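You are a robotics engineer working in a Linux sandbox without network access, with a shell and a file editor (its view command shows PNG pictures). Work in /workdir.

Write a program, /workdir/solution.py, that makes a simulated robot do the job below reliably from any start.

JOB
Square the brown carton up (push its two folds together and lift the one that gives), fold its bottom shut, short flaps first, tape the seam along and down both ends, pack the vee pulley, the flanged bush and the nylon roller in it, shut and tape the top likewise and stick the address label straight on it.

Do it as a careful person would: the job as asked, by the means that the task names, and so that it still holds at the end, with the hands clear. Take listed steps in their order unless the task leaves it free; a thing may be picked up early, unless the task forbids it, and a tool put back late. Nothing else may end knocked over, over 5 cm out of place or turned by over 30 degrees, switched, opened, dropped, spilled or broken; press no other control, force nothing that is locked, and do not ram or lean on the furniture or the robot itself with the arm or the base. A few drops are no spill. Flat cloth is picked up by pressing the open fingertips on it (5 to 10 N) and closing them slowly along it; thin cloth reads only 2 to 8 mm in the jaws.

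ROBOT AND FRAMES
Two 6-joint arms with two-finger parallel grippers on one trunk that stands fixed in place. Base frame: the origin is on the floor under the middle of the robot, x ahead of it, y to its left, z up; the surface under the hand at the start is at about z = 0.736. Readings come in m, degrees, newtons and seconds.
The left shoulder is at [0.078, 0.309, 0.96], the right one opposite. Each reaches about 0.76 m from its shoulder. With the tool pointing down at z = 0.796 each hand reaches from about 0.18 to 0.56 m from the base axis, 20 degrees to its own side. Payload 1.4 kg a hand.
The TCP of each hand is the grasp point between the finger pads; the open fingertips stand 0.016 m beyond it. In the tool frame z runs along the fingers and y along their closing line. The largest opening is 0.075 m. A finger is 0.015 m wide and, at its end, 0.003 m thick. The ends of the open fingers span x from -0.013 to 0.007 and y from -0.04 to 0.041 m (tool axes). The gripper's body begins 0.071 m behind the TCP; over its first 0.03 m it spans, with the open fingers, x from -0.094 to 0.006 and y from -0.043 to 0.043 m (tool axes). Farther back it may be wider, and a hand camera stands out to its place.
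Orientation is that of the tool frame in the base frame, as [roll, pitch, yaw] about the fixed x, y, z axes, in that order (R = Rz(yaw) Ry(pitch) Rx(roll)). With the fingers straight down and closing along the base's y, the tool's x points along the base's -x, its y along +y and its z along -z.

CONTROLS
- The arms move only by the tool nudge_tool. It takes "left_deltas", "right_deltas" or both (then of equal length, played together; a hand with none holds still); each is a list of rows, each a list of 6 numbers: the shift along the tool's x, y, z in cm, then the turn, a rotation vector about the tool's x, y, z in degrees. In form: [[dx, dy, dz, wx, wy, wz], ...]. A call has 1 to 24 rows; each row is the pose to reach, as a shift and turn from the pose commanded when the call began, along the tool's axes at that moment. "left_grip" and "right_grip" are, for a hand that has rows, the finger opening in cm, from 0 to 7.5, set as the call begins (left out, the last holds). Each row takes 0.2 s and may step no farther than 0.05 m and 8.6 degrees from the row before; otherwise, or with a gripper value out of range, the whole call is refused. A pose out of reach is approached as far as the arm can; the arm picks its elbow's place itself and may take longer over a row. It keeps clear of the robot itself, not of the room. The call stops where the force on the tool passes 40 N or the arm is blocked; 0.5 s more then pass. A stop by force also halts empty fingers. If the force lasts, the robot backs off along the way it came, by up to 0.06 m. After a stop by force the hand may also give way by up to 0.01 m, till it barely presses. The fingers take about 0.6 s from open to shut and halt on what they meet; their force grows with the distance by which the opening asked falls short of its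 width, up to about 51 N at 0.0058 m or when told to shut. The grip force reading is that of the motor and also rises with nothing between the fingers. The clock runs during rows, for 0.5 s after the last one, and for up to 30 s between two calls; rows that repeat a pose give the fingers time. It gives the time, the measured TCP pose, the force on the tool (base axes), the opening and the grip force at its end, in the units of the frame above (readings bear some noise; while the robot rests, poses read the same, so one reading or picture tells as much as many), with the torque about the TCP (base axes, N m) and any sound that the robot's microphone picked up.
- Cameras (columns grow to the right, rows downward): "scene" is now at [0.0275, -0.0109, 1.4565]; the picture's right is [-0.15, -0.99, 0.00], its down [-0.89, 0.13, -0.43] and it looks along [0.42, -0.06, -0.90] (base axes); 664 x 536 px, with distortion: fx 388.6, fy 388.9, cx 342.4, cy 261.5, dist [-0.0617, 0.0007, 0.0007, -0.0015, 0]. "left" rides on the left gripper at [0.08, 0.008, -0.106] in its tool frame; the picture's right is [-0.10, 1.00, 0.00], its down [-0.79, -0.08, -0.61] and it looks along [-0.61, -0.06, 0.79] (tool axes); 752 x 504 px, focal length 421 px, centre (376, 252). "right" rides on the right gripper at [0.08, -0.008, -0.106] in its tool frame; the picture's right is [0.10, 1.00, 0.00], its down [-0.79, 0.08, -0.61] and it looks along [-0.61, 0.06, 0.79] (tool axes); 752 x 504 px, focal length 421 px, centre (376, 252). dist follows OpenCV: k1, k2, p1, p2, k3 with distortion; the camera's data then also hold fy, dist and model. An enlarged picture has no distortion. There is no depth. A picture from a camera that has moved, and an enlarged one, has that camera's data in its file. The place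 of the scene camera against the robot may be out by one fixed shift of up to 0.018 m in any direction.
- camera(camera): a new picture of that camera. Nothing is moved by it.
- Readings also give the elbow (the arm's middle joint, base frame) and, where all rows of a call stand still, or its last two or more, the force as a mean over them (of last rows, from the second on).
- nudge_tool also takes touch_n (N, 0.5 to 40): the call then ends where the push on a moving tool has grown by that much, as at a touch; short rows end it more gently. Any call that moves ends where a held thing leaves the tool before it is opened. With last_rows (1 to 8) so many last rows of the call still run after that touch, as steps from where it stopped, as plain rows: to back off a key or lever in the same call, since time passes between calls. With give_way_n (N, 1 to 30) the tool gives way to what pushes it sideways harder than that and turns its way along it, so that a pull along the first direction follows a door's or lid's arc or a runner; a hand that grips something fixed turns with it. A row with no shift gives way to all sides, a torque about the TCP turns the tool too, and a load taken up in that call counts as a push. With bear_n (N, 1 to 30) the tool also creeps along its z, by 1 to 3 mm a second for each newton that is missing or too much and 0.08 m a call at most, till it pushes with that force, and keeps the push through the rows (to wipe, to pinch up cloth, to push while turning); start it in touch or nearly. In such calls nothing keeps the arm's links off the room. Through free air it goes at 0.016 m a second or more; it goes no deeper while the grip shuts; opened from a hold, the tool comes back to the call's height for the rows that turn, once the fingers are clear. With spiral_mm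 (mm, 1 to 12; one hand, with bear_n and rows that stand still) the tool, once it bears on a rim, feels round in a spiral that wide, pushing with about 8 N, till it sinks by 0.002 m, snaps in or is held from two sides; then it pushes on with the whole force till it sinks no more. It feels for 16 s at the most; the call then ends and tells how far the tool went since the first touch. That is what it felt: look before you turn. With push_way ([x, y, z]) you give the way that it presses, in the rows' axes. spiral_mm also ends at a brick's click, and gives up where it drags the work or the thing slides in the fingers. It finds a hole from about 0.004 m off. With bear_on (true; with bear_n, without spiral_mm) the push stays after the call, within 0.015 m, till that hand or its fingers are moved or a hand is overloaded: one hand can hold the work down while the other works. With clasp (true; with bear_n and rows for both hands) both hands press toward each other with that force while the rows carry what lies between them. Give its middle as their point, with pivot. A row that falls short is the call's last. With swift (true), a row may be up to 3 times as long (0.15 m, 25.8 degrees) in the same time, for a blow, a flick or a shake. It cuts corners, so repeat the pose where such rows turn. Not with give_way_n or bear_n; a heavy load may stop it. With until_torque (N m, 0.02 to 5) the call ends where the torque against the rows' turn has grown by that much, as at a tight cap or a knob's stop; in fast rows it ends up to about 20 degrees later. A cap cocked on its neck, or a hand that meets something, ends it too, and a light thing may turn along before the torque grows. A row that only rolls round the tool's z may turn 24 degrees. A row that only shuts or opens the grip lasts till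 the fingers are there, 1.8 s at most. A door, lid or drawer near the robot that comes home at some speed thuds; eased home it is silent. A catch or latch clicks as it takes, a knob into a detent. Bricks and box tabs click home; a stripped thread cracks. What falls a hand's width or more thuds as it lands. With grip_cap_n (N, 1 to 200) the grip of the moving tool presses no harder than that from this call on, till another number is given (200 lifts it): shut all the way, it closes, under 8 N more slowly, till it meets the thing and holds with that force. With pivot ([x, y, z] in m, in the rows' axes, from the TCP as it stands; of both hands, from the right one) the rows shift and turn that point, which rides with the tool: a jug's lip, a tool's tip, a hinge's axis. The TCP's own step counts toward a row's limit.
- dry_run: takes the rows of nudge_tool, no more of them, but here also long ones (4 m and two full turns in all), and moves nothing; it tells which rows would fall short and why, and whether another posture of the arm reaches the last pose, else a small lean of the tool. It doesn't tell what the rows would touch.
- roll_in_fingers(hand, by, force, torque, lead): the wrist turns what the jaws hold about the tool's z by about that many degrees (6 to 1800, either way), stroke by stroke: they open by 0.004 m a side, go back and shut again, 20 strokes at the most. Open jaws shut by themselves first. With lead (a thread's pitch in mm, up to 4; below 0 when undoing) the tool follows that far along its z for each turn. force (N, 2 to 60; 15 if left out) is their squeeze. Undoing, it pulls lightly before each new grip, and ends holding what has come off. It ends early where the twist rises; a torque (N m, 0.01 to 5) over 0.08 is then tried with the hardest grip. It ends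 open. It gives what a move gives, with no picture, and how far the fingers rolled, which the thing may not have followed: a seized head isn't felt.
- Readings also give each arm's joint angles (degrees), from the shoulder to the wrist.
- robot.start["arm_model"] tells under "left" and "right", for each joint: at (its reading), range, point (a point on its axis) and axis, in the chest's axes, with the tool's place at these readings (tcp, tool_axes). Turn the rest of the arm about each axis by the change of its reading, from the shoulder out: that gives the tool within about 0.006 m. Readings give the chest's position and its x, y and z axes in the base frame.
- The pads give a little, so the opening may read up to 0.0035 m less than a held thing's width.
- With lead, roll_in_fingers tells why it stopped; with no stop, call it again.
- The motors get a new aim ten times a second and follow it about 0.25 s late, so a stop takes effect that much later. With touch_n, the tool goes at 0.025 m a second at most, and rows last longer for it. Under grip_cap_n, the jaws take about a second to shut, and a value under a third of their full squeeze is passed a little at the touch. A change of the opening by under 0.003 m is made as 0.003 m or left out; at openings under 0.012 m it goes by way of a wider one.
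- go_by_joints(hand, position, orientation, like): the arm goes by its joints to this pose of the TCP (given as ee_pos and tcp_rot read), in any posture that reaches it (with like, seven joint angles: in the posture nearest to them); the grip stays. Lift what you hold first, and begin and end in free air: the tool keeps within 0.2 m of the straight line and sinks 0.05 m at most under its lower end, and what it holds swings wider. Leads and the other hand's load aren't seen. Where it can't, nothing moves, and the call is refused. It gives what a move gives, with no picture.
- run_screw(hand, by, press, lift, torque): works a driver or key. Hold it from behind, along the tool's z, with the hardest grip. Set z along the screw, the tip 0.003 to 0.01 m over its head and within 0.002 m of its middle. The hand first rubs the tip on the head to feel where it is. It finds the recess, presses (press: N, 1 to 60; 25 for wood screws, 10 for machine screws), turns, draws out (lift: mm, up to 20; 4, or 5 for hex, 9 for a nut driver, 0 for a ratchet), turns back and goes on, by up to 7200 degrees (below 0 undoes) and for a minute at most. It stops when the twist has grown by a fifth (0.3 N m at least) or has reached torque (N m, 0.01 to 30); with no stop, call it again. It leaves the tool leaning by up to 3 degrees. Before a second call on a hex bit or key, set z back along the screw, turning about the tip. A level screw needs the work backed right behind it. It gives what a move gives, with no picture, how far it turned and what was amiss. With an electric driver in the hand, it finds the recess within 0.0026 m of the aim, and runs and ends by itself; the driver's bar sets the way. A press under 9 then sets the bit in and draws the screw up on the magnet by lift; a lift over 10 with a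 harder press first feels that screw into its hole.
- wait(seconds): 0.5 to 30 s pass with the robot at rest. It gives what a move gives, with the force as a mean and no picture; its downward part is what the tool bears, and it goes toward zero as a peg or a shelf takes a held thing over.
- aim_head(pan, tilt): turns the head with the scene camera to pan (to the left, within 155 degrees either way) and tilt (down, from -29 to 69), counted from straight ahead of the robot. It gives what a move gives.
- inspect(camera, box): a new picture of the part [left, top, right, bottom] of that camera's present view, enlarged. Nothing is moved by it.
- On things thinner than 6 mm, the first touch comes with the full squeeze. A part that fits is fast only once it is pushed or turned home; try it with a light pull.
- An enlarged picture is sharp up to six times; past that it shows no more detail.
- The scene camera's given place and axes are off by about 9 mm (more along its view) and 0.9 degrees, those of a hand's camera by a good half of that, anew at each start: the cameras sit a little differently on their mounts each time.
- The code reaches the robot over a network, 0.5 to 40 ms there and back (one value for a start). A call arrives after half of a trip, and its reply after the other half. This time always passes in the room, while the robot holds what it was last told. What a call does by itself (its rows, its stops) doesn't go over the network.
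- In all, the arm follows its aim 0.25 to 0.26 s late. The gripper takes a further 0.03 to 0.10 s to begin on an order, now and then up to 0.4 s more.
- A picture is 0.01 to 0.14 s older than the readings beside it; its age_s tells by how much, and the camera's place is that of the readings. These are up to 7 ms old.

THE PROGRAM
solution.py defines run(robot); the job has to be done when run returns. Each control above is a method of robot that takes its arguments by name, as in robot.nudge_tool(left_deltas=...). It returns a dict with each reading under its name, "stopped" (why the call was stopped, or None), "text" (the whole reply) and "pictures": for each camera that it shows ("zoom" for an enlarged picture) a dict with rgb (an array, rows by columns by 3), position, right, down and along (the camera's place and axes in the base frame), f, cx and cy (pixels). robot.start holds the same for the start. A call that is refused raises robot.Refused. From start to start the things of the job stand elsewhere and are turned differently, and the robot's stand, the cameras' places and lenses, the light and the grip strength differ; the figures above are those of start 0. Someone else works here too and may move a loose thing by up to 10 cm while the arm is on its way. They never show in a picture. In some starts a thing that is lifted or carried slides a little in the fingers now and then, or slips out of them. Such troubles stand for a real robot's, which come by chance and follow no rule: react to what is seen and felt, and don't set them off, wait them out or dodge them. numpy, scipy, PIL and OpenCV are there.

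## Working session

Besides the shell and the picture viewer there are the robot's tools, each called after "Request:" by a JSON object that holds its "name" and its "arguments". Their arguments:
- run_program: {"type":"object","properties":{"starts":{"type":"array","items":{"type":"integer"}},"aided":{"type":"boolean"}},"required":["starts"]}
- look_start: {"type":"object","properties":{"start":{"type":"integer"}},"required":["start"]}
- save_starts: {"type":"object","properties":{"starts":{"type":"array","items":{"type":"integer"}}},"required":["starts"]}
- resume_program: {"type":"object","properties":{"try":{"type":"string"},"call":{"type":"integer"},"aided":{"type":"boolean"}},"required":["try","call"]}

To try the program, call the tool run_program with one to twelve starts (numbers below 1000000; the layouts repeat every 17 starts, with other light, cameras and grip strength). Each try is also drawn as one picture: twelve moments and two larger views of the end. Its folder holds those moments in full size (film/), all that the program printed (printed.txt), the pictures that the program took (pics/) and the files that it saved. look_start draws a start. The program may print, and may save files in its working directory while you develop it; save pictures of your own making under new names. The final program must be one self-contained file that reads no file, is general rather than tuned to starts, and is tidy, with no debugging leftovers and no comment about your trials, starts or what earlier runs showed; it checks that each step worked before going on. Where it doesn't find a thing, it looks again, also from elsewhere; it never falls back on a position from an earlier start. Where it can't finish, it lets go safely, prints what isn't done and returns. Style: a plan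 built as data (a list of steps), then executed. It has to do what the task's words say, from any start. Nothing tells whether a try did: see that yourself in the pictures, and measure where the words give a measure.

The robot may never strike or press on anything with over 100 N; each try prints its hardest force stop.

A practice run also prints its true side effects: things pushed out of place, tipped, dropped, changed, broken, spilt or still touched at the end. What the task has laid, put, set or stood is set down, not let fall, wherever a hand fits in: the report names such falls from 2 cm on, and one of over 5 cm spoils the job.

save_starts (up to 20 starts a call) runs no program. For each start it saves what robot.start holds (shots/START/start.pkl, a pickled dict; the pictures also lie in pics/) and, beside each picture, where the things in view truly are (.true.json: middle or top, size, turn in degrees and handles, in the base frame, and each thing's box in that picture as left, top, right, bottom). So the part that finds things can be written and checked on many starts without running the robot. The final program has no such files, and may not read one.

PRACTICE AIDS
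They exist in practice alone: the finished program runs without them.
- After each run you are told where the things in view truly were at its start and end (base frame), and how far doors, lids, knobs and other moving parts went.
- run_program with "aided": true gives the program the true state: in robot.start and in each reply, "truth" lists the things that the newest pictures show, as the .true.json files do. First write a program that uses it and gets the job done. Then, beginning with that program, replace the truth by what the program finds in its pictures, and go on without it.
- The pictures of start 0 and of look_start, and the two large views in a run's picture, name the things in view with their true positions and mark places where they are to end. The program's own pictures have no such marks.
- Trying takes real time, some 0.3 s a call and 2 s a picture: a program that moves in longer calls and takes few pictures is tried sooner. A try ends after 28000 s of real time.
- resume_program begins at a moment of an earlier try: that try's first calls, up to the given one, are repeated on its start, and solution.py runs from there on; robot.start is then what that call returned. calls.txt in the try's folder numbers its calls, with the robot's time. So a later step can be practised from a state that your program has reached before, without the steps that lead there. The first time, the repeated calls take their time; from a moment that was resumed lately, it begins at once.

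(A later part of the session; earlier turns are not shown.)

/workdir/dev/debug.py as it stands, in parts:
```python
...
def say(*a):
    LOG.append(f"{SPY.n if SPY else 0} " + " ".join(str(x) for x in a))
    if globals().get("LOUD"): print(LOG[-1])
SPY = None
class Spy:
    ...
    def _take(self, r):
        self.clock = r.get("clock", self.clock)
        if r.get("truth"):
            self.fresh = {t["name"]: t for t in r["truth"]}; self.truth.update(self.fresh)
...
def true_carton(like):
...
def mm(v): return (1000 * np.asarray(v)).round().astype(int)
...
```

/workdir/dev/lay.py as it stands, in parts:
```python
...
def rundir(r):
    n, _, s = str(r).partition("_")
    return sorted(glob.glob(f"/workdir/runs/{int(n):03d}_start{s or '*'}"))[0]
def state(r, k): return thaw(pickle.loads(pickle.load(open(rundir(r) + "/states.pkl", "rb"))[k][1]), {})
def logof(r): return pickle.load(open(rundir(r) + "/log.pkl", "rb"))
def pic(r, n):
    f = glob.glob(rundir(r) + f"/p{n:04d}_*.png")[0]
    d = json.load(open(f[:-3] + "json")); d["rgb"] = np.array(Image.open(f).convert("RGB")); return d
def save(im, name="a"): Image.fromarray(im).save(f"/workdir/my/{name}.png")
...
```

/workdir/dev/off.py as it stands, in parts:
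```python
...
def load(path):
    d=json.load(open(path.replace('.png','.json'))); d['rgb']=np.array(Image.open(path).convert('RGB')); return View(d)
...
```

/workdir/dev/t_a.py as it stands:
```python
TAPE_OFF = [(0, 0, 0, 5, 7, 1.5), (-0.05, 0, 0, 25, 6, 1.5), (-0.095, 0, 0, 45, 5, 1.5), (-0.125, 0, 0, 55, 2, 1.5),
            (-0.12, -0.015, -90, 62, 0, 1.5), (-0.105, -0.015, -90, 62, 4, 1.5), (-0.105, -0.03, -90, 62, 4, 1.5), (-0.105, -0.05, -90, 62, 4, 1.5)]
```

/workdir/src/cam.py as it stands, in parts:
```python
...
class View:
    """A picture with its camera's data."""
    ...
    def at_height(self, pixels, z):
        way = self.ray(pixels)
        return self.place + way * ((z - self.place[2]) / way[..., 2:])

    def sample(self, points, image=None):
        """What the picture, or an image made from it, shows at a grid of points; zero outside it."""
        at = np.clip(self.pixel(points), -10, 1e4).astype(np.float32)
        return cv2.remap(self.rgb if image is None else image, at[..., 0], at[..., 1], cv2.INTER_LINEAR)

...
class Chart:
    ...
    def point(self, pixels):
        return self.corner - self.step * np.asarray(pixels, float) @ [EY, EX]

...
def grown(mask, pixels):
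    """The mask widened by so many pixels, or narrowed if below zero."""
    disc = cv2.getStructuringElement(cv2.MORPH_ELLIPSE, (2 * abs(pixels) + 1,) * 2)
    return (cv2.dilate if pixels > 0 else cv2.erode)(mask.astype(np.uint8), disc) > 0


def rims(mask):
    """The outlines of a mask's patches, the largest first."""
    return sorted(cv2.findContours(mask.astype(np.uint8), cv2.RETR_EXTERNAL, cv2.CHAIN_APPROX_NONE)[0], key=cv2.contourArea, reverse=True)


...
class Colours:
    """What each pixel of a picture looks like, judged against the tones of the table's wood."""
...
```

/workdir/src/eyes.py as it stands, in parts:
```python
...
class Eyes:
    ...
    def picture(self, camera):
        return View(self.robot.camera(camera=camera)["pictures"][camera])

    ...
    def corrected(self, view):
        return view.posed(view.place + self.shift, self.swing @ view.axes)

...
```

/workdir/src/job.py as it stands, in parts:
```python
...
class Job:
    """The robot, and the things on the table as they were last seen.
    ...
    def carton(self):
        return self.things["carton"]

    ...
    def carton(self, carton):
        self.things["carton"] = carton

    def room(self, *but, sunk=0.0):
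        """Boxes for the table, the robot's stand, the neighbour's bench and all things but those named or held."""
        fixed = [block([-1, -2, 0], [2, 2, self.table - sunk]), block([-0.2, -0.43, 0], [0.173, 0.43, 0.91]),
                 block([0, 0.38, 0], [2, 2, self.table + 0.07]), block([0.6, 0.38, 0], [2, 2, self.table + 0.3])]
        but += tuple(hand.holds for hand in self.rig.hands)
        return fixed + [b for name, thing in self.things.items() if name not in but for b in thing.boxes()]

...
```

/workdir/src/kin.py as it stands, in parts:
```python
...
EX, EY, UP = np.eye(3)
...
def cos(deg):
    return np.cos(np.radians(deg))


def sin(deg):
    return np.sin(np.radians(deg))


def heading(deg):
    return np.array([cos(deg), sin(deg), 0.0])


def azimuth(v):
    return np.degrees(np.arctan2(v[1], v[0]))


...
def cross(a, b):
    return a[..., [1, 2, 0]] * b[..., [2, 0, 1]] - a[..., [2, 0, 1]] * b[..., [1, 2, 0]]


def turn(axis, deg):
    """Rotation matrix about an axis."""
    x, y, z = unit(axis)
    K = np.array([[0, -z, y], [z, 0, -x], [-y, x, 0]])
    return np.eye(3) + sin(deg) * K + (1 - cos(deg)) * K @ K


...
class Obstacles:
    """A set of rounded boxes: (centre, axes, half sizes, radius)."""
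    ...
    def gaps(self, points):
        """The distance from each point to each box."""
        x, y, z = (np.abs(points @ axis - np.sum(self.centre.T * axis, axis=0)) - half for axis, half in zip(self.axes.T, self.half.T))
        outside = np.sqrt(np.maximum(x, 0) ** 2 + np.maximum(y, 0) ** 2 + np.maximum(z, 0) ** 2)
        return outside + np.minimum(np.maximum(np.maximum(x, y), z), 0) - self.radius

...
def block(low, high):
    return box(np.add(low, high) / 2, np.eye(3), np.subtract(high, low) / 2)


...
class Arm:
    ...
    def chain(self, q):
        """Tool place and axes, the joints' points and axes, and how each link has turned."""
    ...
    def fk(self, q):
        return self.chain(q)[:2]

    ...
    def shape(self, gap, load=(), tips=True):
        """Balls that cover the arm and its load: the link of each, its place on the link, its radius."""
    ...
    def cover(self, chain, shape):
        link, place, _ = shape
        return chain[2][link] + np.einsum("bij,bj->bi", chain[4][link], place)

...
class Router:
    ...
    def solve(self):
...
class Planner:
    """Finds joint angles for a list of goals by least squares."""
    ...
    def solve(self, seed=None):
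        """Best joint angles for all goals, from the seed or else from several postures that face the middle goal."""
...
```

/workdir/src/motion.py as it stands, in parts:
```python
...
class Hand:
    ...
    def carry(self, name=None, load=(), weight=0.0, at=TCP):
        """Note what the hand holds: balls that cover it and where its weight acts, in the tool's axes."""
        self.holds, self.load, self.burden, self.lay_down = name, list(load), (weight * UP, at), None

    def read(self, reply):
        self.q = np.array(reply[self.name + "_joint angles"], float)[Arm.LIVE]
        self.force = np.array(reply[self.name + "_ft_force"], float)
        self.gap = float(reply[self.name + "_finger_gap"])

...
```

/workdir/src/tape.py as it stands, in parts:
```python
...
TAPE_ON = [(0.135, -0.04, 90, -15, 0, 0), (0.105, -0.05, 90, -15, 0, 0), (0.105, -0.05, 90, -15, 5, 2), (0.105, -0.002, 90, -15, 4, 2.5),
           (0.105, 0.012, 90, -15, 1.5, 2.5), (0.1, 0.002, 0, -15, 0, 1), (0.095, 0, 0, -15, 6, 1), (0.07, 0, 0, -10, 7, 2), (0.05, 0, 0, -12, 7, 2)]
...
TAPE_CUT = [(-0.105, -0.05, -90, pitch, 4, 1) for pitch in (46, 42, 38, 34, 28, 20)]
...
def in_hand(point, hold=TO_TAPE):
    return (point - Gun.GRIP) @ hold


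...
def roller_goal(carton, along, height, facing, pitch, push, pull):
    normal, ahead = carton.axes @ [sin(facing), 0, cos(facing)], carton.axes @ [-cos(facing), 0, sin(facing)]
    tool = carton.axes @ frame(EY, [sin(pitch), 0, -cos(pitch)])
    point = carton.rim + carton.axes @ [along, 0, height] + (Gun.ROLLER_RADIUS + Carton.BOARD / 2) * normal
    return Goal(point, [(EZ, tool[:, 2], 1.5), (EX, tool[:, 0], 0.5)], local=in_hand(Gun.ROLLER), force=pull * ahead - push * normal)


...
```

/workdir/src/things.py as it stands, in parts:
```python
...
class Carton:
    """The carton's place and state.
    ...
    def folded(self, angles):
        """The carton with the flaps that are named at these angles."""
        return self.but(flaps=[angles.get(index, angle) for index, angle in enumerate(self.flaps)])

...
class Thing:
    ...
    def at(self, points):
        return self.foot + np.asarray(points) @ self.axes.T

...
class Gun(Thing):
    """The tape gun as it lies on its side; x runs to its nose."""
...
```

View /workdir/my/a.png

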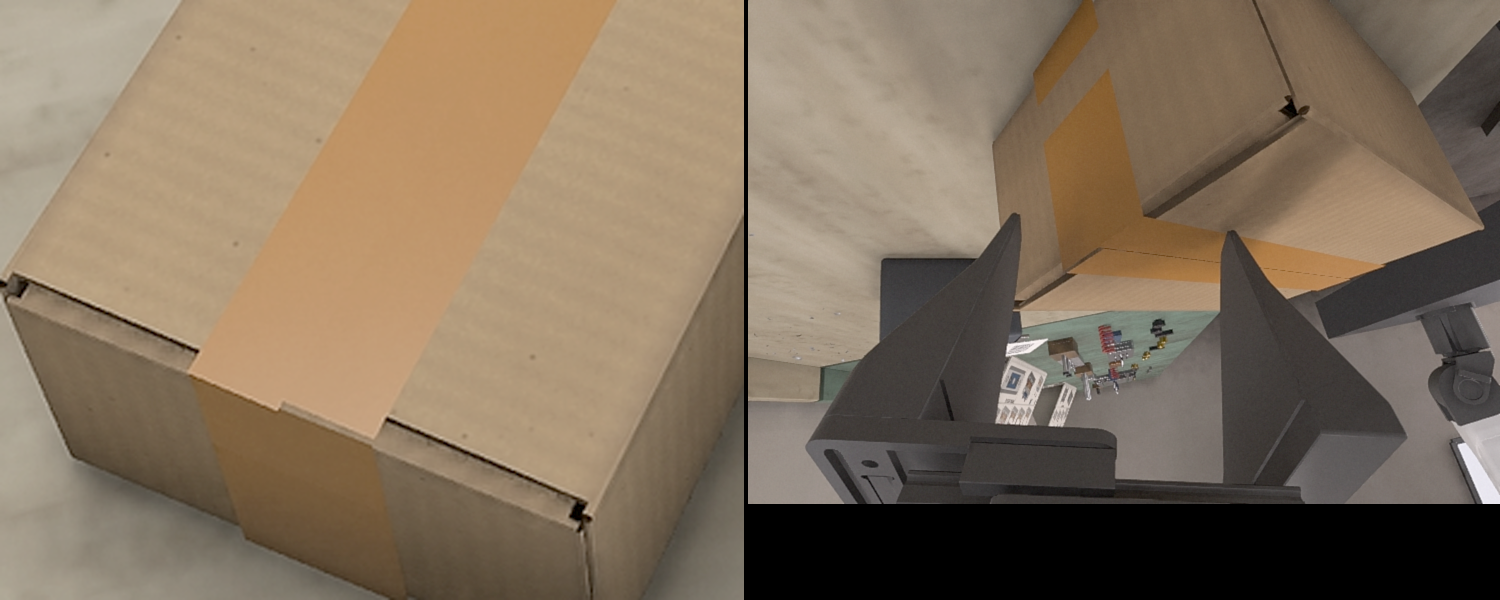

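```bash
cd /workdir; cat > /tmp/p.py <<'EOF'
exec(open('dev/lay.py').read())
exec(open('dev/t_a.py').read())
for r,k in (('68_10',21),('68_9',21),('68_10',11),('68_8',11),('64_0',10)):
    job=state(r,k); c=job.carton.folded(dict.fromkeys(range(4),90)); job.carton=c; R=job.rig.right
    R.carry("gun", [(*in_hand(point), radius) for point, radius in Gun.BALLS], Gun.WEIGHT, in_hand(Gun.MASS)); R.opening=0
    goals=[roller_goal(c,*s) for s in TAPE_ON+TAPE_OFF+TAPE_CUT]
    sh=R.arm.shape(0.0,R.load,False); P=Planner(R.arm,sh,goals,job.room("carton")); Q=P.solve()[0]
    print(r,c.rim,azimuth(c.u), R.arm.range.T if r=='68_10' and k==21 else '')
    for i in range(len(TAPE_ON)+3,len(TAPE_ON)+len(TAPE_OFF)+1):
        q=Q[i]; ch=R.arm.chain(q); cs=R.arm.cover(ch,sh); g=P.obstacles.gaps(cs)-sh[2][:,None]; b,o=np.unravel_index(g.argmin(),g.shape)
        print('  ',i,q.round(),'pitch',np.degrees(np.arcsin(ch[1][:,0]@c.u)).round(1),'askew',np.degrees(np.arccos(ch[1][:,2]@c.w)).round(1),'gap',mm(g.min()),'ball',b,sh[0][b],cs[b],'obst',o)
EOF
python3 /tmp/p.py
```

```text
68_10 [ 0.433 -0.063  0.85 ] -38.793448050120425 [[-148.  -88.   20.  -88.    2. -118.]
 [ 173.  118.  175.   88.  178.  118.]]
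   12 [ 84.   8. 146. -69. 121. -57.] pitch 55.0 askew 0.0 gap 39 ball 24 5 [ 0.217 -0.027  0.949] obst 1
   13 [ 88.  21. 145. -81. 125. -62.] pitch 60.8 askew 0.1 gap 8 ball 14 5 [0.152 0.078 0.934] obst 1
   14 [ 85.  20. 147. -81. 123. -62.] pitch 60.9 askew 0.4 gap 8 ball 14 5 [0.164 0.07  0.934] obst 1
   15 [ 83.  19. 149. -81. 121. -57.] pitch 56.0 askew 0.6 gap 8 ball 14 5 [0.172 0.064 0.934] obst 1
   16 [ 80.  18. 150. -81. 118. -51.] pitch 49.9 askew 1.2 gap 8 ball 14 5 [0.183 0.058 0.931] obst 1
   17 [ 78.  14. 152. -81. 115. -47.] pitch 45.5 askew 0.2 gap 18 ball 36 5 [0.341 0.011 0.8  ] obst 0
68_9 [ 0.461 -0.03   0.838] -34.57347900018727 
   12 [ 79.  13. 142. -67. 114. -53.] pitch 54.9 askew 0.0 gap 44 ball 14 5 [0.187 0.079 0.969] obst 1
   13 [ 81.  22. 142. -76. 116. -55.] pitch 57.2 askew 0.2 gap 8 ball 14 5 [0.177 0.087 0.934] obst 1
   14 [ 79.  22. 143. -78. 114. -57.] pitch 58.6 askew 0.2 gap 8 ball 14 5 [0.187 0.079 0.93 ] obst 1
   15 [ 78.  23. 144. -79. 113. -54.] pitch 55.4 askew 0.4 gap 8 ball 14 5 [0.192 0.077 0.924] obst 1
   16 [ 76.  25. 144. -80. 111. -50.] pitch 52.6 askew 1.4 gap 8 ball 40 3 [ 0.119 -0.068  0.964] obst 1
   17 [ 73.  21. 147. -80. 108. -44.] pitch 46.0 askew 0.0 gap 18 ball 36 5 [0.364 0.037 0.788] obst 0
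68_10 [ 0.446 -0.074  0.923] -35.782958911308256 
   12 [ 81. -11. 144. -48. 116. -57.] pitch 55.0 askew 0.0 gap 106 ball 24 5 [ 0.228 -0.05   1.022] obst 1
   13 [ 86.   0. 148. -63. 120. -64.] pitch 61.9 askew 0.0 gap 66 ball 24 5 [ 0.213 -0.039  0.985] obst 1
   14 [ 83.  -1. 149. -63. 118. -64.] pitch 62.0 askew 0.0 gap 72 ball 24 5 [ 0.225 -0.048  0.984] obst 1
   15 [ 83.   2. 151. -68. 118. -64.] pitch 62.0 askew 0.0 gap 60 ball 24 5 [ 0.225 -0.048  0.969] obst 1
   16 [ 83.   7. 152. -74. 118. -63.] pitch 61.8 askew 0.0 gap 43 ball 14 5 [0.169 0.044 0.969] obst 1
   17 [ 75.  -7. 152. -59. 109. -48.] pitch 46.1 askew 0.0 gap 72 ball 24 5 [ 0.244 -0.062  0.967] obst 1
68_8 [ 0.401 -0.114  0.917] -44.77321052487799 
   12 [ 88.  -7. 141. -44. 134. -59.] pitch 55.0 askew 0.0 gap 88 ball 24 5 [ 0.19  -0.056  1.016] obst 1
   13 [ 92.   5. 143. -58. 138. -65.] pitch 61.9 askew 0.0 gap 50 ball 24 5 [ 0.176 -0.043  0.979] obst 1
   14 [ 90.   4. 146. -59. 136. -66.] pitch 62.0 askew 0.0 gap 51 ball 24 5 [ 0.187 -0.054  0.979] obst 1
   15 [ 90.   7. 147. -64. 136. -66.] pitch 62.0 askew 0.0 gap 36 ball 24 5 [ 0.187 -0.054  0.964] obst 1
   16 [ 89.  11. 148. -69. 136. -65.] pitch 61.8 askew 0.0 gap 18 ball 24 5 [ 0.187 -0.054  0.944] obst 1
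   17 [ 82.  -5. 151. -55. 129. -50.] pitch 46.1 askew 0.0 gap 41 ball 24 5 [ 0.204 -0.071  0.961] obst 1
64_0 [ 0.382 -0.111  0.905] -34.08772329032812 
   12 [ 92. -20. 153. -40. 127. -57.] pitch 55.0 askew 0.0 gap 71 ball 37 5 [ 0.263 -0.03   0.956] obst 1
   13 [ 98.  -4. 157. -59. 132. -64.] pitch 61.8 askew 0.0 gap 38 ball 24 5 [ 0.148 -0.083  0.967] obst 1
   14 [ 95.  -6. 159. -60. 129. -64.] pitch 62.1 askew 0.0 gap 37 ball 24 5 [ 0.16  -0.091  0.966] obst 1
   15 [ 95.  -2. 160. -65. 129. -64.] pitch 62.0 askew 0.0 gap 23 ball 24 5 [ 0.16  -0.091  0.952] obst 1
   16 [ 93.  -0. 162. -68. 128. -60.] pitch 58.8 askew 0.5 gap 8 ball 24 5 [ 0.164 -0.093  0.937] obst 1
   17 [ 85. -17. 163. -53. 120. -48.] pitch 46.1 askew 0.0 gap 21 ball 24 5 [ 0.18  -0.104  0.949] obst 1
```

```bash
cd /workdir; cat > /tmp/q.py <<'EOF'
exec(open('dev/lay.py').read())
d=json.load(open('start0/pics/000_scene.json')); d['rgb']=np.array(Image.open('start0/pics/000_scene.png').convert('RGB'))
v=View(d)
for z in (0.88,0.89,0.90,0.91): print(z, v.at_height(np.array([[30,425],[250,401],[480,364],[625,468]]),z).round(3).tolist())
job=state('68_10',21); print(job.rig.right.stated.point[:2])
EOF
python3 /tmp/q.py; grep -h "meet the robot's body" runs/*/say.txt | cut -c1-200 | awk '{print $5,$6,$(NF-9),$(NF-4)}' | sort | uniq -c | head -20; ls runs/070_start10/film
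```

```text
0.88 [[0.107, 0.429, 0.88], [0.1, 0.11, 0.88], [0.102, -0.227, 0.88], [-0.07, -0.39, 0.88]]
0.89 [[0.105, 0.421, 0.89], [0.099, 0.108, 0.89], [0.101, -0.224, 0.89], [-0.068, -0.383, 0.89]]
0.9 [[0.104, 0.414, 0.9], [0.098, 0.106, 0.9], [0.099, -0.22, 0.9], [-0.067, -0.377, 0.9]]
0.91 [[0.103, 0.406, 0.91], [0.097, 0.104, 0.91], [0.098, -0.216, 0.91], [-0.065, -0.37, 0.91]]
[[ 0.06  -0.3    0.919]
 [ 0.08  -0.3    0.96 ]]
      1 {'left hand the 0.005
      1 {'left hand the 0.006
      1 {'left hand the 0.007
      2 {'left hand the 0.009
      2 {'left hand the 0.011
      1 {'right hand the 0.005
00_0s.png
01_46s.png
02_93s.png
03_138s.png
04_191s.png
05_279s.png
06_404s.png
07_570s.png
08_781s.png
09_915s.png
10_1072s.png
11_1140s.png
```

View /workdir/runs/070_start10/film/10_1072s.png

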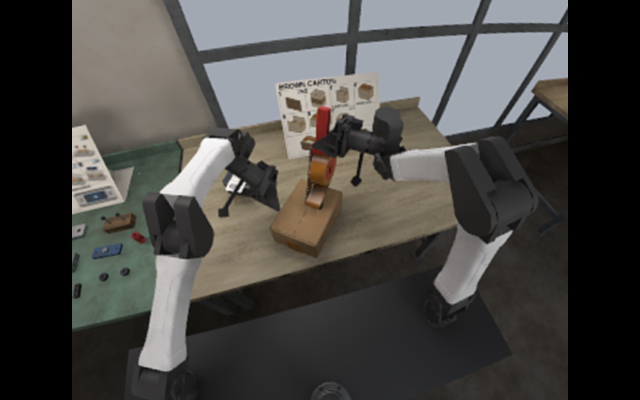

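```bash
cd /workdir; cat > /tmp/q.py <<'EOF'
exec(open('dev/lay.py').read())
job=state('68_10',21)
for f in sorted(glob.glob('runs/*/log.pkl')):
    try: L=pickle.load(open(f,'rb'))
    except Exception: continue
    for e in L:
        x=e[-1]
        if not isinstance(x,dict): continue
        for k,v in x.items():
            if 'out of reach' in k and "robot's body" in v:
                h=job.rig.left if k.startswith('left') else job.rig.right; h.read(x)
                sh=h.stated.shape(h.gap); cs=h.stated.cover(h.stated.chain(h.q),sh)
                g=Obstacles([block([-0.2,-0.43,0],[0.173,0.43,0.91])]).gaps(cs)[:,0]-sh[2]; b=g.argmin()
                print(f[5:16],e[0],h.name,mm(g.min()),b,cs[b],sh[2][b],v[-40:])
EOF
python3 /tmp/q.py | tail -30
```

```text
061_start1/ 335 right -5 28 [ 0.187 -0.158  0.829] 0.019  body; short by 0.005 m and 1.0 degrees)
064_start2/ 359 left -8 28 [0.184 0.306 0.823] 0.019  body; short by 0.009 m and 0.0 degrees)
064_start2/ 364 left -10 28 [0.182 0.307 0.832] 0.019  body; short by 0.006 m and 0.0 degrees)
068_start8/ 457 left -8 28 [ 0.184 -0.001  0.835] 0.019  body; short by 0.005 m and 1.0 degrees)
068_start8/ 462 left -10 28 [0.182 0.003 0.836] 0.019  body; short by 0.007 m and 0.0 degrees)
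068_start8/ 467 left -10 28 [0.182 0.005 0.835] 0.019  body; short by 0.011 m and 0.0 degrees)
068_start8/ 475 left -10 28 [0.182 0.006 0.835] 0.019  body; short by 0.011 m and 0.0 degrees)
068_start8/ 483 left -11 28 [0.181 0.008 0.834] 0.019  body; short by 0.009 m and 0.0 degrees)
```

```bash
cd /workdir; cat > dev/t_a.py <<'EOF'
TAPE_OFF = [(0, 0, 0, 5, 7, 1.5), (-0.05, 0, 0, 25, 6, 1.5), (-0.095, 0, 0, 45, 5, 1.5), (-0.125, 0, 0, 55, 2, 1.5),
            (-0.12, -0.01, -90, 60, 0, 1.5), (-0.105, -0.01, -90, 61, 4, 1.5), (-0.105, -0.04, -90, 60, 4, 1.5)]
TAPE_CUT = [(-0.105, -0.04, -90, pitch, 4, 1) for pitch in (46, 42, 38, 34, 28, 20)]
_room = Job.room
def room(self, *but, sunk=0.0):
    r = _room(self, *but, sunk=sunk); r[1] = block([-0.2, -0.43, 0], [0.173, 0.43, 0.895]); return r
Job.room = room
_note = gun_note
def gun_note(job, tag, camera, pic=False):
    _note(job, tag, camera, pic)
    if tag in (14, 16):
        R = job.rig.right; M = R.stated.fk(R.aim + R.lead)[1]
        r = job.robot.dry_run(right_deltas=[[*(M.T @ [0, 0, -0.5 * k]), 0, 0, 0] for k in range(1, 16)])
        say(r["text"][:400].replace("\n", " | "))
        sh = R.stated.shape(0.022); cs = R.stated.cover(R.stated.chain(R.aim), sh); low = (cs[:, 2] - sh[2]) + (cs[:, 0] - sh[2] > 0.173)
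        say("lowest over stand", low.min().round(3), low.argmin(), R.aim)
    if tag == "taken" or tag == 9: job.eyes.picture("right")
EOF
python3 dev/build.py 68_10:21 +t_tape +t_a
```

```text
resume 068_start10 call 501
```

Request:
{"name": "resume_program", "arguments": {"try": "068_start10", "call": 501, "aided": true}}

```text
start 10: the program ran to its end; ended at 1140 s after 66 calls; force stops 0; side effects: none; picture: runs/075_start10/film.png
truly, at the start (base frame, m): brown carton middle [0.444, -0.143, 0.751], turned -64.0 degrees; vee pulley middle [0.631, -0.001, 0.763], turned 40.0 degrees; brown carton inside top [0.406, -0.161, 0.827], turned -64.0 degrees; flanged bush middle [0.31, 0.046, 0.764], turned 29.0 degrees; nylon roller middle [0.485, 0.077, 0.765], turned -112.0 degrees; address label middle [0.642, 0.157, 0.824], turned -117.0 degrees; brown carton left bottom flap middle [0.356, -0.151, 0.757], turned to 0.0 degrees (shut 90.0, open 0.0); brown carton front bottom flap middle [0.366, -0.18, 0.751], turned to 0.0 degrees (shut 90.0, open 0.0); brown carton left wall middle [0.431, -0.115, 0.757], turned to 2.0 degrees (shut 90.0, open 0.0); brown carton back bottom flap middle [0.431, -0.315, 0.76], turned to 0.0 degrees (shut 90.0, open 0.0); brown carton back wall middle [0.509, -0.277, 0.76], turned to 178.0 degrees (shut 90.0, open 0.0); top nut middle [0.416, 0.556, 0.756], turned 91.0 degrees; brown carton left top flap middle [0.505, -0.079, 0.757], turned to 0.0 degrees (shut 90.0, open 0.0); brown carton front top flap middle [0.521, -0.105, 0.751], turned to 0.0 degrees (shut 90.0, open 0.0); die spring middle [0.522, 0.518, 0.774], turned -89.0 degrees; brown carton back top flap middle [0.587, -0.24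, 0.76], turned to 0.0 degrees (shut 90.0, open 0.0)
truly, at the end (base frame, m): brown carton middle [0.397, -0.119, 0.799], turned 141.0 degrees; address label middle [0.642, 0.157, 0.824], turned -117.0 degrees; top nut middle [0.416, 0.556, 0.756], turned 91.0 degrees; die spring middle [0.522, 0.518, 0.774], turned -89.0 degrees; red tape gun middle [0.476, -0.497, 0.778], turned 47.0 degrees; backing plate middle [0.509, 0.638, 0.759], turned -92.0 degrees; headed punch middle [0.611, 0.586, 0.786], turned -89.0 degrees; strip guide middle [0.388, 0.71, 0.754], turned -83.0 degrees; headed punch middle [0.609, 0.636, 0.786], turned -89.0 degrees; punch block middle [0.61, 0.611, 0.763], turned -89.0 degrees
truly, parts that move: brown carton left bottom flap turns from 90 (shut) to 0 (open) degrees: 0 at the start, 0 to 89.7 on the way, 89.7 at the end; brown carton front bottom flap turns from 90 (shut) to 0 (open) degrees: 0 at the start, 0 to 0 on the way, 0 at the end; brown carton left wall turns from 90 (shut) to 0 (open) degrees: 2 at the start, 2 to 88.8 on the way, 88.8 at the end; brown carton back bottom flap turns from 90 (shut) to 0 (open) degrees: 0 at the start, 0 to 90 on the way, 90 at the end; brown carton back wall turns from 90 (shut) to 0 (open) degrees: 178 at the start, 91.1 to 178 on the way, 91.2 at the end; brown carton left top flap turns from 90 (shut) to 0 (open) degrees: 0 at the start, 0 to 90 on the way, 89.9 at the end; brown carton front top flap turns from 90 (shut) to 0 (open) degrees: 0 at the start, 0 to 90.3 on the way, 90.2 at the end; brown carton back top flap turns from 90 (shut) to 0 (open) degrees: 0 at the start, 0 to 88.4 on the way, 88.4 at the end
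Could not tape the top: the tape does not run all the way.
```

```bash
cd /workdir; cut -c1-400 runs/075_start10/say.txt | tail -n +9 | sed 's/\[ 0.44.*slip/slip/'
```

```text
524 ! nudge_tool stopped=None {'heard': 'rip, rip'}
525 ! nudge_tool stopped=None {'heard': 'rip, rip, rip'}
525 gun 9 gap 21.8 roller [29 -7  9] true-FK [-7 -4  7] slip [-4  1  6]
526    pitch -15.7 F [2.7 2.1 2.6] {'yaw': 147.0, 'tilt': 89}
530 ! nudge_tool stopped=None {'heard': 'rip, rip, rip'}
531 ! nudge_tool stopped=None {'heard': 'rip'}
531 gun 11 gap 21.8 roller [-64   2  13] true-FK [ -6 -10   3] slip [ 0 -1 -1]
531    pitch 22.6 F [0.6 4.6 0.5] {'yaw': -37.0, 'tilt': 90}
532 ! nudge_tool stopped=None {'heard': 'rip, rip'}
532 gun 12 gap 21.8 roller [-119   -7  -11] true-FK [ -4 -13   3] slip [ 1 -2 -4]
532    pitch 40.8 F [ 1.2 -1.3 -1.5] {'yaw': -39.0, 'tilt': 87}
533 gun 13 gap 21.8 roller [-140    0   -2] true-FK [ -3 -14   2] slip [ 3 -2 -5]
533    pitch 52.0 F [ 2.2 -2.3 -3.9] {'yaw': -38.0, 'tilt': 88}
534 gun 14 gap 21.8 roller [-136   -3  -18] true-FK [ -2 -14   3] slip [ 4 -3 -4]
535 ! dry_run stopped=None {'right hand would fall short': 'row 7, 8, 9, 10, 11, 12, 13, 14, 15 (row 7: joint 4 at its end (1 is at the shoulder); short by 0.007 m and 1.0 degrees; no clear posture reaches the last pose from here; it does with the tool turned by [
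535 right hand would fall short: row 7, 8, 9, 10, 11, 12, 13, 14, 15 (row 7: joint 4 at its end (1 is at the shoulder); short by 0.007 m and 1.0 degrees; no clear posture reaches the last pose from here; it does with the tool turned by [-5.0, 6.0, -13.0] degrees about the base axes)
535 lowest over stand 0.948 33 [ 87.386  18.265 144.609 -81.685 124.861 -62.54 ]
535    pitch 59.0 F [ 3.2 -1.7 -1.6] {'yaw': -40.0, 'tilt': 88}
536 gun 15 gap 21.8 roller [-116  -10  -16] true-FK [ -6 -12   4] slip [-1 -2 -3]
536    pitch 61.2 F [-6.4 -0.9 -2. ] {'yaw': -40.0, 'tilt': 88}
537 gun 16 gap 21.8 roller [-115   -4  -40] true-FK [ -6 -13   6] slip [-1 -3 -4]
538 ! dry_run stopped=None {'right hand would fall short': 'row 6, 7, 8, 9, 10, 11, 12, 13, 14, 15 (row 6: joint 4 at its end (1 is at the shoulder); short by 0.006 m and 0.0 degrees; no clear posture reaches the last pose from here; it does with the tool turned b
538 right hand would fall short: row 6, 7, 8, 9, 10, 11, 12, 13, 14, 15 (row 6: joint 4 at its end (1 is at the shoulder); short by 0.006 m and 0.0 degrees; no clear posture reaches the last pose from here; it does with the tool turned by [-5.0, 6.0, -13.0] degrees about the base axes)
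538 lowest over stand 0.933 18 [ 81.916  20.182 147.59  -81.995 124.477 -61.283]
538    pitch 56.8 F [-2.2 -0.5 -2.5] {'yaw': -40.0, 'tilt': 87}
539 gun 17 gap 21.8 roller [-115   -3  -41] true-FK [ -7 -13   5] slip [-2 -1 -4]
539    pitch 47.4 F [-4.6  1.4 -5.2] {'yaw': -39.0, 'tilt': 89}
540 gun 18 gap 21.8 roller [-114   -2  -41] true-FK [ -7 -13   4] slip [-1  0 -3]
540    pitch 43.0 F [-4.2  1.4 -5.8] {'yaw': -39.0, 'tilt': 89}
541 ! nudge_tool stopped=None {'heard': 'snap'}
541 gun 19 gap 21.8 roller [-114   -2  -40] true-FK [ -9 -13   4] slip [-2  1 -4]
541    pitch 39.4 F [-3.8  0.9 -5.4] {'yaw': -39.0, 'tilt': 89}
549 gun laid gap 21.8 roller [ 361 -187  -71] true-FK [-1  2  1] slip [12  4  2]
554 see carton a=0.97 s=0.98 [ 0.434 -0.063  0.802] az=-39 nz=0 th=92 [90 90 90 90]
556 tape [0.14 0.22 0.27 0.32 0.34 0.37 0.36 0.36 0.36 0.34] [0.26 0.26 0.26 0.26 0.26 0.64 0.64 0.64 0.62 0.64 0.65 0.3  0.26 0.26 0.27 0.27]
558 tape [-0.   -0.   -0.   -0.01] [0.28 0.29 0.29 0.29 0.29 0.3  0.3  0.3  0.3  0.3  0.3  0.3  0.3  0.3  0.3  0.29]
561 tape [0.59 0.58 0.61 0.61] [0.3  0.3  0.3  0.3  0.31 0.31 0.88 0.93 0.9  0.9  0.89 0.88 0.78 0.3  0.3  0.3 ]
562 at failure None gaps 0 75 lag [ 2 -1 -4] [-2 -1  2]
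563 FAILED the tape does not run all the way <- tape_seam
```

```bash
cd /workdir; cat > dev/descents.py <<'EOF'
exec(open('/workdir/dev/lay.py').read())
def table(r, lo=0, hi=9999):
    global SPY
    L=logof(r); S=pickle.load(open(rundir(r)+"/states.pkl","rb")); job=state(r,max(S)); R=job.rig.right
    class F: Refused=Exception; start={}
    Spy(F())
    for n,name,kw,x in L:
        SPY._take(x)
        if name!='nudge_tool' or abs(x['right_finger_gap']-0.0218)>0.001 or not lo<=n<=hi: continue
        g=SPY.fresh.get('red tape gun'); t=true_carton(Carton(np.zeros(3),turn(UP,-38)))
        if not g or not t or g['tilt']<60: continue
        R.read(x); p,M=R.arm.fk(R.q); pitch=np.degrees(np.arcsin(M[:,0]@t.u))
        if pitch<15: continue
        gx=heading(g['yaw'])*sin(pitch)-cos(pitch)*UP
        a=g['yaw']+np.degrees(np.arcsin(cos(g['tilt'])/sin(g['tilt'])*cos(pitch)/sin(pitch)))
        gz=heading(a-90)*sin(g['tilt'])+cos(g['tilt'])*UP; G=np.column_stack([gx,cross(gz,gx),gz])
        ro=t.axes.T@(g['centre']+G@(Gun.ROLLER-0.029*UP)-t.rim)
        if ro[2]>0.03 or ro[0]>0: continue
        print(r,n,len(kw['right_deltas']) if 'right_deltas' in kw else 0,'pitch %.0f'%pitch,'roller',mm(ro),'yaw-u %.1f'%(a-azimuth(t.u)),'skew %.1f'%(t.skew-90),'yaw-wall %.1f'%(a-azimuth(t.u)-t.skew+90),'tilt',g['tilt'],'Fu %.0f'%(t.u@R.force),x.get('heard',''))
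for r in sys.argv[1:]:
    try: table(r)
    except Exception as e: print(r,'err',e)
EOF
python3 dev/descents.py 64_0 64_2 67 68_8 68_9 68_10 70 71 74 75
```

```text
64_0 291 24 pitch 41 roller [-137   -2   -3] yaw-u 3.7 skew -2.3 yaw-wall 6.0 tilt 88 Fu 2 rip, rip, rip, rip
64_0 292 18 pitch 52 roller [-123    1  -46] yaw-u 0.5 skew -2.3 yaw-wall 2.8 tilt 91 Fu -3 
64_0 293 3 pitch 46 roller [-123    1  -44] yaw-u 0.3 skew -2.3 yaw-wall 2.6 tilt 91 Fu -3 rip
64_0 294 2 pitch 42 roller [-124    0  -44] yaw-u 0.2 skew -2.3 yaw-wall 2.5 tilt 91 Fu -5 
64_0 295 2 pitch 38 roller [-125    2  -43] yaw-u -0.2 skew -2.3 yaw-wall 2.1 tilt 92 Fu -5 snap
64_2 298 24 pitch 41 roller [-137  -14   -6] yaw-u 3.4 skew -2.5 yaw-wall 5.9 tilt 87 Fu 1 rip, rip, rip
64_2 299 18 pitch 52 roller [-124  -13  -50] yaw-u -0.1 skew -2.5 yaw-wall 2.4 tilt 90 Fu -3 
64_2 300 3 pitch 47 roller [-124  -13  -51] yaw-u -0.1 skew -2.5 yaw-wall 2.4 tilt 90 Fu -3 
64_2 301 2 pitch 43 roller [-124  -14  -49] yaw-u -0.1 skew -2.5 yaw-wall 2.4 tilt 90 Fu -4 
64_2 302 2 pitch 39 roller [-124  -14  -49] yaw-u -0.1 skew -2.5 yaw-wall 2.4 tilt 90 Fu -5 snap
68_8 290 24 pitch 41 roller [-133   -7   -3] yaw-u 2.5 skew -2.5 yaw-wall 5.0 tilt 88 Fu 1 rip, rip, rip
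68_8 291 18 pitch 52 roller [-122   -3  -45] yaw-u -0.7 skew -2.5 yaw-wall 1.8 tilt 91 Fu -3 rip, rip
68_8 292 3 pitch 47 roller [-122   -2  -45] yaw-u 0.2 skew -2.5 yaw-wall 2.7 tilt 91 Fu -5 
68_8 293 2 pitch 42 roller [-122   -2  -45] yaw-u 0.0 skew -2.5 yaw-wall 2.5 tilt 91 Fu -3 
68_8 294 2 pitch 38 roller [-123   -2  -44] yaw-u -0.2 skew -2.5 yaw-wall 2.3 tilt 91 Fu -6 snap
68_9 318 24 pitch 16 roller [-50   8  14] yaw-u 2.5 skew -2.5 yaw-wall 5.0 tilt 90 Fu 2 rip, rip, rip, rip
68_9 319 24 pitch 41 roller [-144   -9  -15] yaw-u 2.0 skew -2.5 yaw-wall 4.5 tilt 86 Fu 1 rip, rip, rip
68_9 320 17 pitch 52 roller [-121   -5  -55] yaw-u -1.2 skew -2.5 yaw-wall 1.3 tilt 89 Fu -2 rip
68_9 321 4 pitch 47 roller [-120   -4  -57] yaw-u -2.6 skew -2.5 yaw-wall -0.1 tilt 89 Fu -4 
68_9 322 2 pitch 43 roller [-121   -7  -56] yaw-u -2.4 skew -2.5 yaw-wall 0.1 tilt 88 Fu -3 
68_9 323 2 pitch 39 roller [-122   -5  -56] yaw-u -3.3 skew -2.5 yaw-wall -0.8 tilt 89 Fu -4 snap
68_9 519 24 pitch 16 roller [-49   5  14] yaw-u 1.7 skew 2.5 yaw-wall -0.8 tilt 90 Fu 1 rip, rip, rip, rip
68_9 520 24 pitch 42 roller [-142  -16  -11] yaw-u 2.3 skew 2.5 yaw-wall -0.2 tilt 86 Fu 2 rip, rip, rip
68_9 521 16 pitch 51 roller [-121  -11  -55] yaw-u -0.6 skew 2.6 yaw-wall -3.2 tilt 88 Fu -3 
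68_9 522 3 pitch 47 roller [-120  -10  -57] yaw-u 0.6 skew 2.6 yaw-wall -2.0 tilt 88 Fu -5 
68_9 523 2 pitch 43 roller [-120  -11  -56] yaw-u 0.9 skew 2.6 yaw-wall -1.7 tilt 88 Fu -4 
68_9 524 2 pitch 39 roller [-122  -11  -55] yaw-u 1.2 skew 2.6 yaw-wall -1.4 tilt 88 Fu -5 snap
68_10 333 24 pitch 39 roller [-130  -12  -12] yaw-u 2.3 skew -1.2 yaw-wall 3.5 tilt 87 Fu 1 rip, rip, rip
68_10 334 19 pitch 51 roller [-122  -13  -55] yaw-u -1.2 skew -1.2 yaw-wall -0.0 tilt 89 Fu -4 
68_10 335 4 pitch 46 roller [-122  -12  -56] yaw-u -0.9 skew -1.1 yaw-wall 0.2 tilt 89 Fu -3 
68_10 336 2 pitch 43 roller [-122  -12  -57] yaw-u -1.9 skew -1.1 yaw-wall -0.8 tilt 89 Fu -3 
68_10 337 2 pitch 39 roller [-123  -12  -59] yaw-u -1.8 skew -1.1 yaw-wall -0.7 tilt 89 Fu -3 snap
68_10 532 24 pitch 41 roller [-138  -19   -7] yaw-u 2.2 skew 1.2 yaw-wall 1.0 tilt 87 Fu 2 rip, rip, rip
68_10 533 16 pitch 50 roller [-122  -17  -46] yaw-u -0.5 skew 1.2 yaw-wall -1.7 tilt 88 Fu -2 
68_10 534 3 pitch 46 roller [-121  -14  -50] yaw-u 0.7 skew 1.2 yaw-wall -0.5 tilt 89 Fu -4 
68_10 535 2 pitch 43 roller [-121  -15  -49] yaw-u -0.1 skew 1.2 yaw-wall -1.3 tilt 89 Fu -4 
68_10 536 2 pitch 40 roller [-122  -17  -50] yaw-u 1.2 skew 1.2 yaw-wall 0.0 tilt 88 Fu -6 snap
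70 529 7 pitch 22 roller [-70  -9  13] yaw-u 1.9 skew 1.2 yaw-wall 0.7 tilt 90 Fu 1 rip, rip
70 530 12 pitch 37 roller [-121  -17   -2] yaw-u 3.6 skew 1.2 yaw-wall 2.4 tilt 88 Fu -1 rip
70 533 6 pitch 42 roller [-145  -17   -2] yaw-u 1.9 skew 1.2 yaw-wall 0.7 tilt 88 Fu 1 
70 536 5 pitch 47 roller [-139  -17  -21] yaw-u 0.6 skew 1.2 yaw-wall -0.6 tilt 88 Fu 1 
70 539 5 pitch 50 roller [-122  -22  -19] yaw-u -0.6 skew 1.2 yaw-wall -1.8 tilt 88 Fu -4 
70 542 5 pitch 50 roller [-122  -17  -49] yaw-u -0.6 skew 1.2 yaw-wall -1.8 tilt 88 Fu -4 
70 545 3 pitch 46 roller [-121  -18  -50] yaw-u 0.6 skew 1.2 yaw-wall -0.6 tilt 88 Fu -4 
70 548 2 pitch 43 roller [-121  -17  -49] yaw-u 0.9 skew 1.2 yaw-wall -0.3 tilt 88 Fu -4 
70 551 2 pitch 39 roller [-122  -17  -49] yaw-u 1.2 skew 1.2 yaw-wall -0.0 tilt 88 Fu -5 snap
70 554 3 pitch 39 roller [-139  -14  -47] yaw-u 1.0 skew 1.2 yaw-wall -0.2 tilt 89 Fu 1 
71 529 7 pitch 23 roller [-70 -11  14] yaw-u 1.7 skew 1.2 yaw-wall 0.5 tilt 90 Fu 0 rip, rip
71 530 12 pitch 37 roller [-121  -19   -2] yaw-u 3.5 skew 1.2 yaw-wall 2.3 tilt 88 Fu 0 rip
71 531 6 pitch 42 roller [-144  -19   -1] yaw-u 2.0 skew 1.2 yaw-wall 0.8 tilt 88 Fu 0 
71 532 5 pitch 47 roller [-137  -19  -20] yaw-u 0.6 skew 1.2 yaw-wall -0.6 tilt 88 Fu 1 
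71 533 8 pitch 51 roller [-120  -28  -17] yaw-u -0.8 skew 1.2 yaw-wall -2.0 tilt 87 Fu -8 
71 534 3 pitch 51 roller [-120  -22  -27] yaw-u -1.5 skew 1.2 yaw-wall -2.7 tilt 89 Fu -7 
71 535 3 pitch 51 roller [-119  -19  -40] yaw-u 0.3 skew 1.2 yaw-wall -0.9 tilt 88 Fu -9 
71 536 4 pitch 47 roller [-119  -19  -45] yaw-u -0.3 skew 1.2 yaw-wall -1.5 tilt 89 Fu -3 
71 537 2 pitch 43 roller [-119  -20  -47] yaw-u -1.2 skew 1.2 yaw-wall -2.4 tilt 89 Fu -4 
71 538 2 pitch 39 roller [-120  -20  -47] yaw-u 0.2 skew 1.2 yaw-wall -1.0 tilt 88 Fu -3 snap
71 539 3 pitch 39 roller [-139  -19  -43] yaw-u -0.0 skew 1.2 yaw-wall -1.2 tilt 89 Fu 1 
74 529 7 pitch 23 roller [-69  -2  15] yaw-u 2.0 skew 1.2 yaw-wall 0.8 tilt 92 Fu 0 rip, rip
74 530 14 pitch 41 roller [-122  -11   -4] yaw-u 4.9 skew 1.2 yaw-wall 3.7 tilt 89 Fu 0 rip, rip
74 531 8 pitch 52 roller [-142   -8    0] yaw-u 4.5 skew 1.2 yaw-wall 3.3 tilt 89 Fu 1 
74 532 7 pitch 60 roller [-136  -11  -19] yaw-u 2.3 skew 1.2 yaw-wall 1.1 tilt 89 Fu 1 
74 533 5 pitch 62 roller [-121  -14  -16] yaw-u 1.3 skew 1.2 yaw-wall 0.1 tilt 89 Fu -7 
74 534 2 pitch 57 roller [-121  -10  -30] yaw-u 2.4 skew 1.2 yaw-wall 1.2 tilt 89 Fu -6 rip
74 535 3 pitch 51 roller [-121  -12  -50] yaw-u 2.4 skew 1.2 yaw-wall 1.2 tilt 88 Fu -5 rip, snap, rip
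74 536 3 pitch 50 roller [-137  -11  -48] yaw-u 2.4 skew 1.2 yaw-wall 1.2 tilt 88 Fu 1 
75 531 7 pitch 23 roller [-69  -9  16] yaw-u 1.7 skew 1.2 yaw-wall 0.5 tilt 90 Fu 1 rip
75 532 14 pitch 41 roller [-123  -19   -8] yaw-u 3.2 skew 1.2 yaw-wall 2.0 tilt 87 Fu 1 rip, rip
75 533 8 pitch 52 roller [-142  -14    0] yaw-u 2.3 skew 1.2 yaw-wall 1.1 tilt 88 Fu 2 
75 534 6 pitch 59 roller [-137  -18  -14] yaw-u -0.1 skew 1.2 yaw-wall -1.3 tilt 88 Fu 3 
75 536 5 pitch 61 roller [-122  -21  -12] yaw-u -0.2 skew 1.2 yaw-wall -1.4 tilt 88 Fu -6 
75 537 3 pitch 57 roller [-121  -16  -34] yaw-u 0.7 skew 1.2 yaw-wall -0.5 tilt 87 Fu -2 
75 539 5 pitch 47 roller [-121  -15  -36] yaw-u 0.7 skew 1.2 yaw-wall -0.5 tilt 89 Fu -5 
75 540 2 pitch 43 roller [-121  -14  -37] yaw-u 0.8 skew 1.2 yaw-wall -0.4 tilt 89 Fu -4 
75 541 2 pitch 39 roller [-122  -14  -37] yaw-u 1.0 skew 1.2 yaw-wall -0.2 tilt 89 Fu -4 snap
75 542 3 pitch 39 roller [-140  -13  -34] yaw-u 1.0 skew 1.2 yaw-wall -0.2 tilt 89 Fu 2 
```

```bash
cd /workdir; ls runs/075_start10/*_r.png; cat > /tmp/q.py <<'EOF'
exec(open('dev/lay.py').read())
job=state('75',21); R=job.rig.right
ims=[];ms=[]
for n in (520,526):
    d=pic('75',n); c=Colours(d['rgb'],job.eyes.wood[R]); im=d['rgb'].copy(); im[c.red&~grown(c.red,-2)]=0,255,0; ims.append(im); ms.append(c.red)
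print((ms[0]&ms[1]).sum()/(ms[0]|ms[1]).sum())
d=pic('75',514); c=Colours(d['rgb'],job.eyes.wood[None]); v=job.eyes.corrected(View(d)); g=job.things['gun']
P=g.at(np.dstack(np.meshgrid(np.arange(-0.2,0.176,0.0005),np.arange(0.126,-0.126,-0.0005))+(np.full((504,752),0.053),))) if False else None
X,Y=np.meshgrid(np.arange(752)*0.0005-0.2,0.126-np.arange(504)*0.0005)
out=[]
for z in (0.054,0.045):
    P=g.at(np.dstack([X,Y,X*0+z])); im=v.sample(P); m=v.sample(P,c.red.astype(np.uint8))>0
    for r in rims(m)[:2]:
        pts=np.c_[X[r[:,0,1],r[:,0,0]],Y[r[:,0,1],r[:,0,0]]]; print(z,pts.min(0),pts.max(0))
    out.append(im)
save(np.vstack([np.hstack(ims),np.hstack(out)]))
EOF
python3 /tmp/q.py
```

```text
runs/075_start10/p0520_r.png
runs/075_start10/p0526_r.png
runs/075_start10/p0561_r.png
0.8996916752312436
0.054 [-0.143 -0.02 ] [-0.008  0.064]
0.054 [ 0.008 -0.032] [0.083 0.044]
0.045 [-0.146 -0.029] [-0.009  0.055]
0.045 [ 0.007 -0.042] [0.084 0.036]
```

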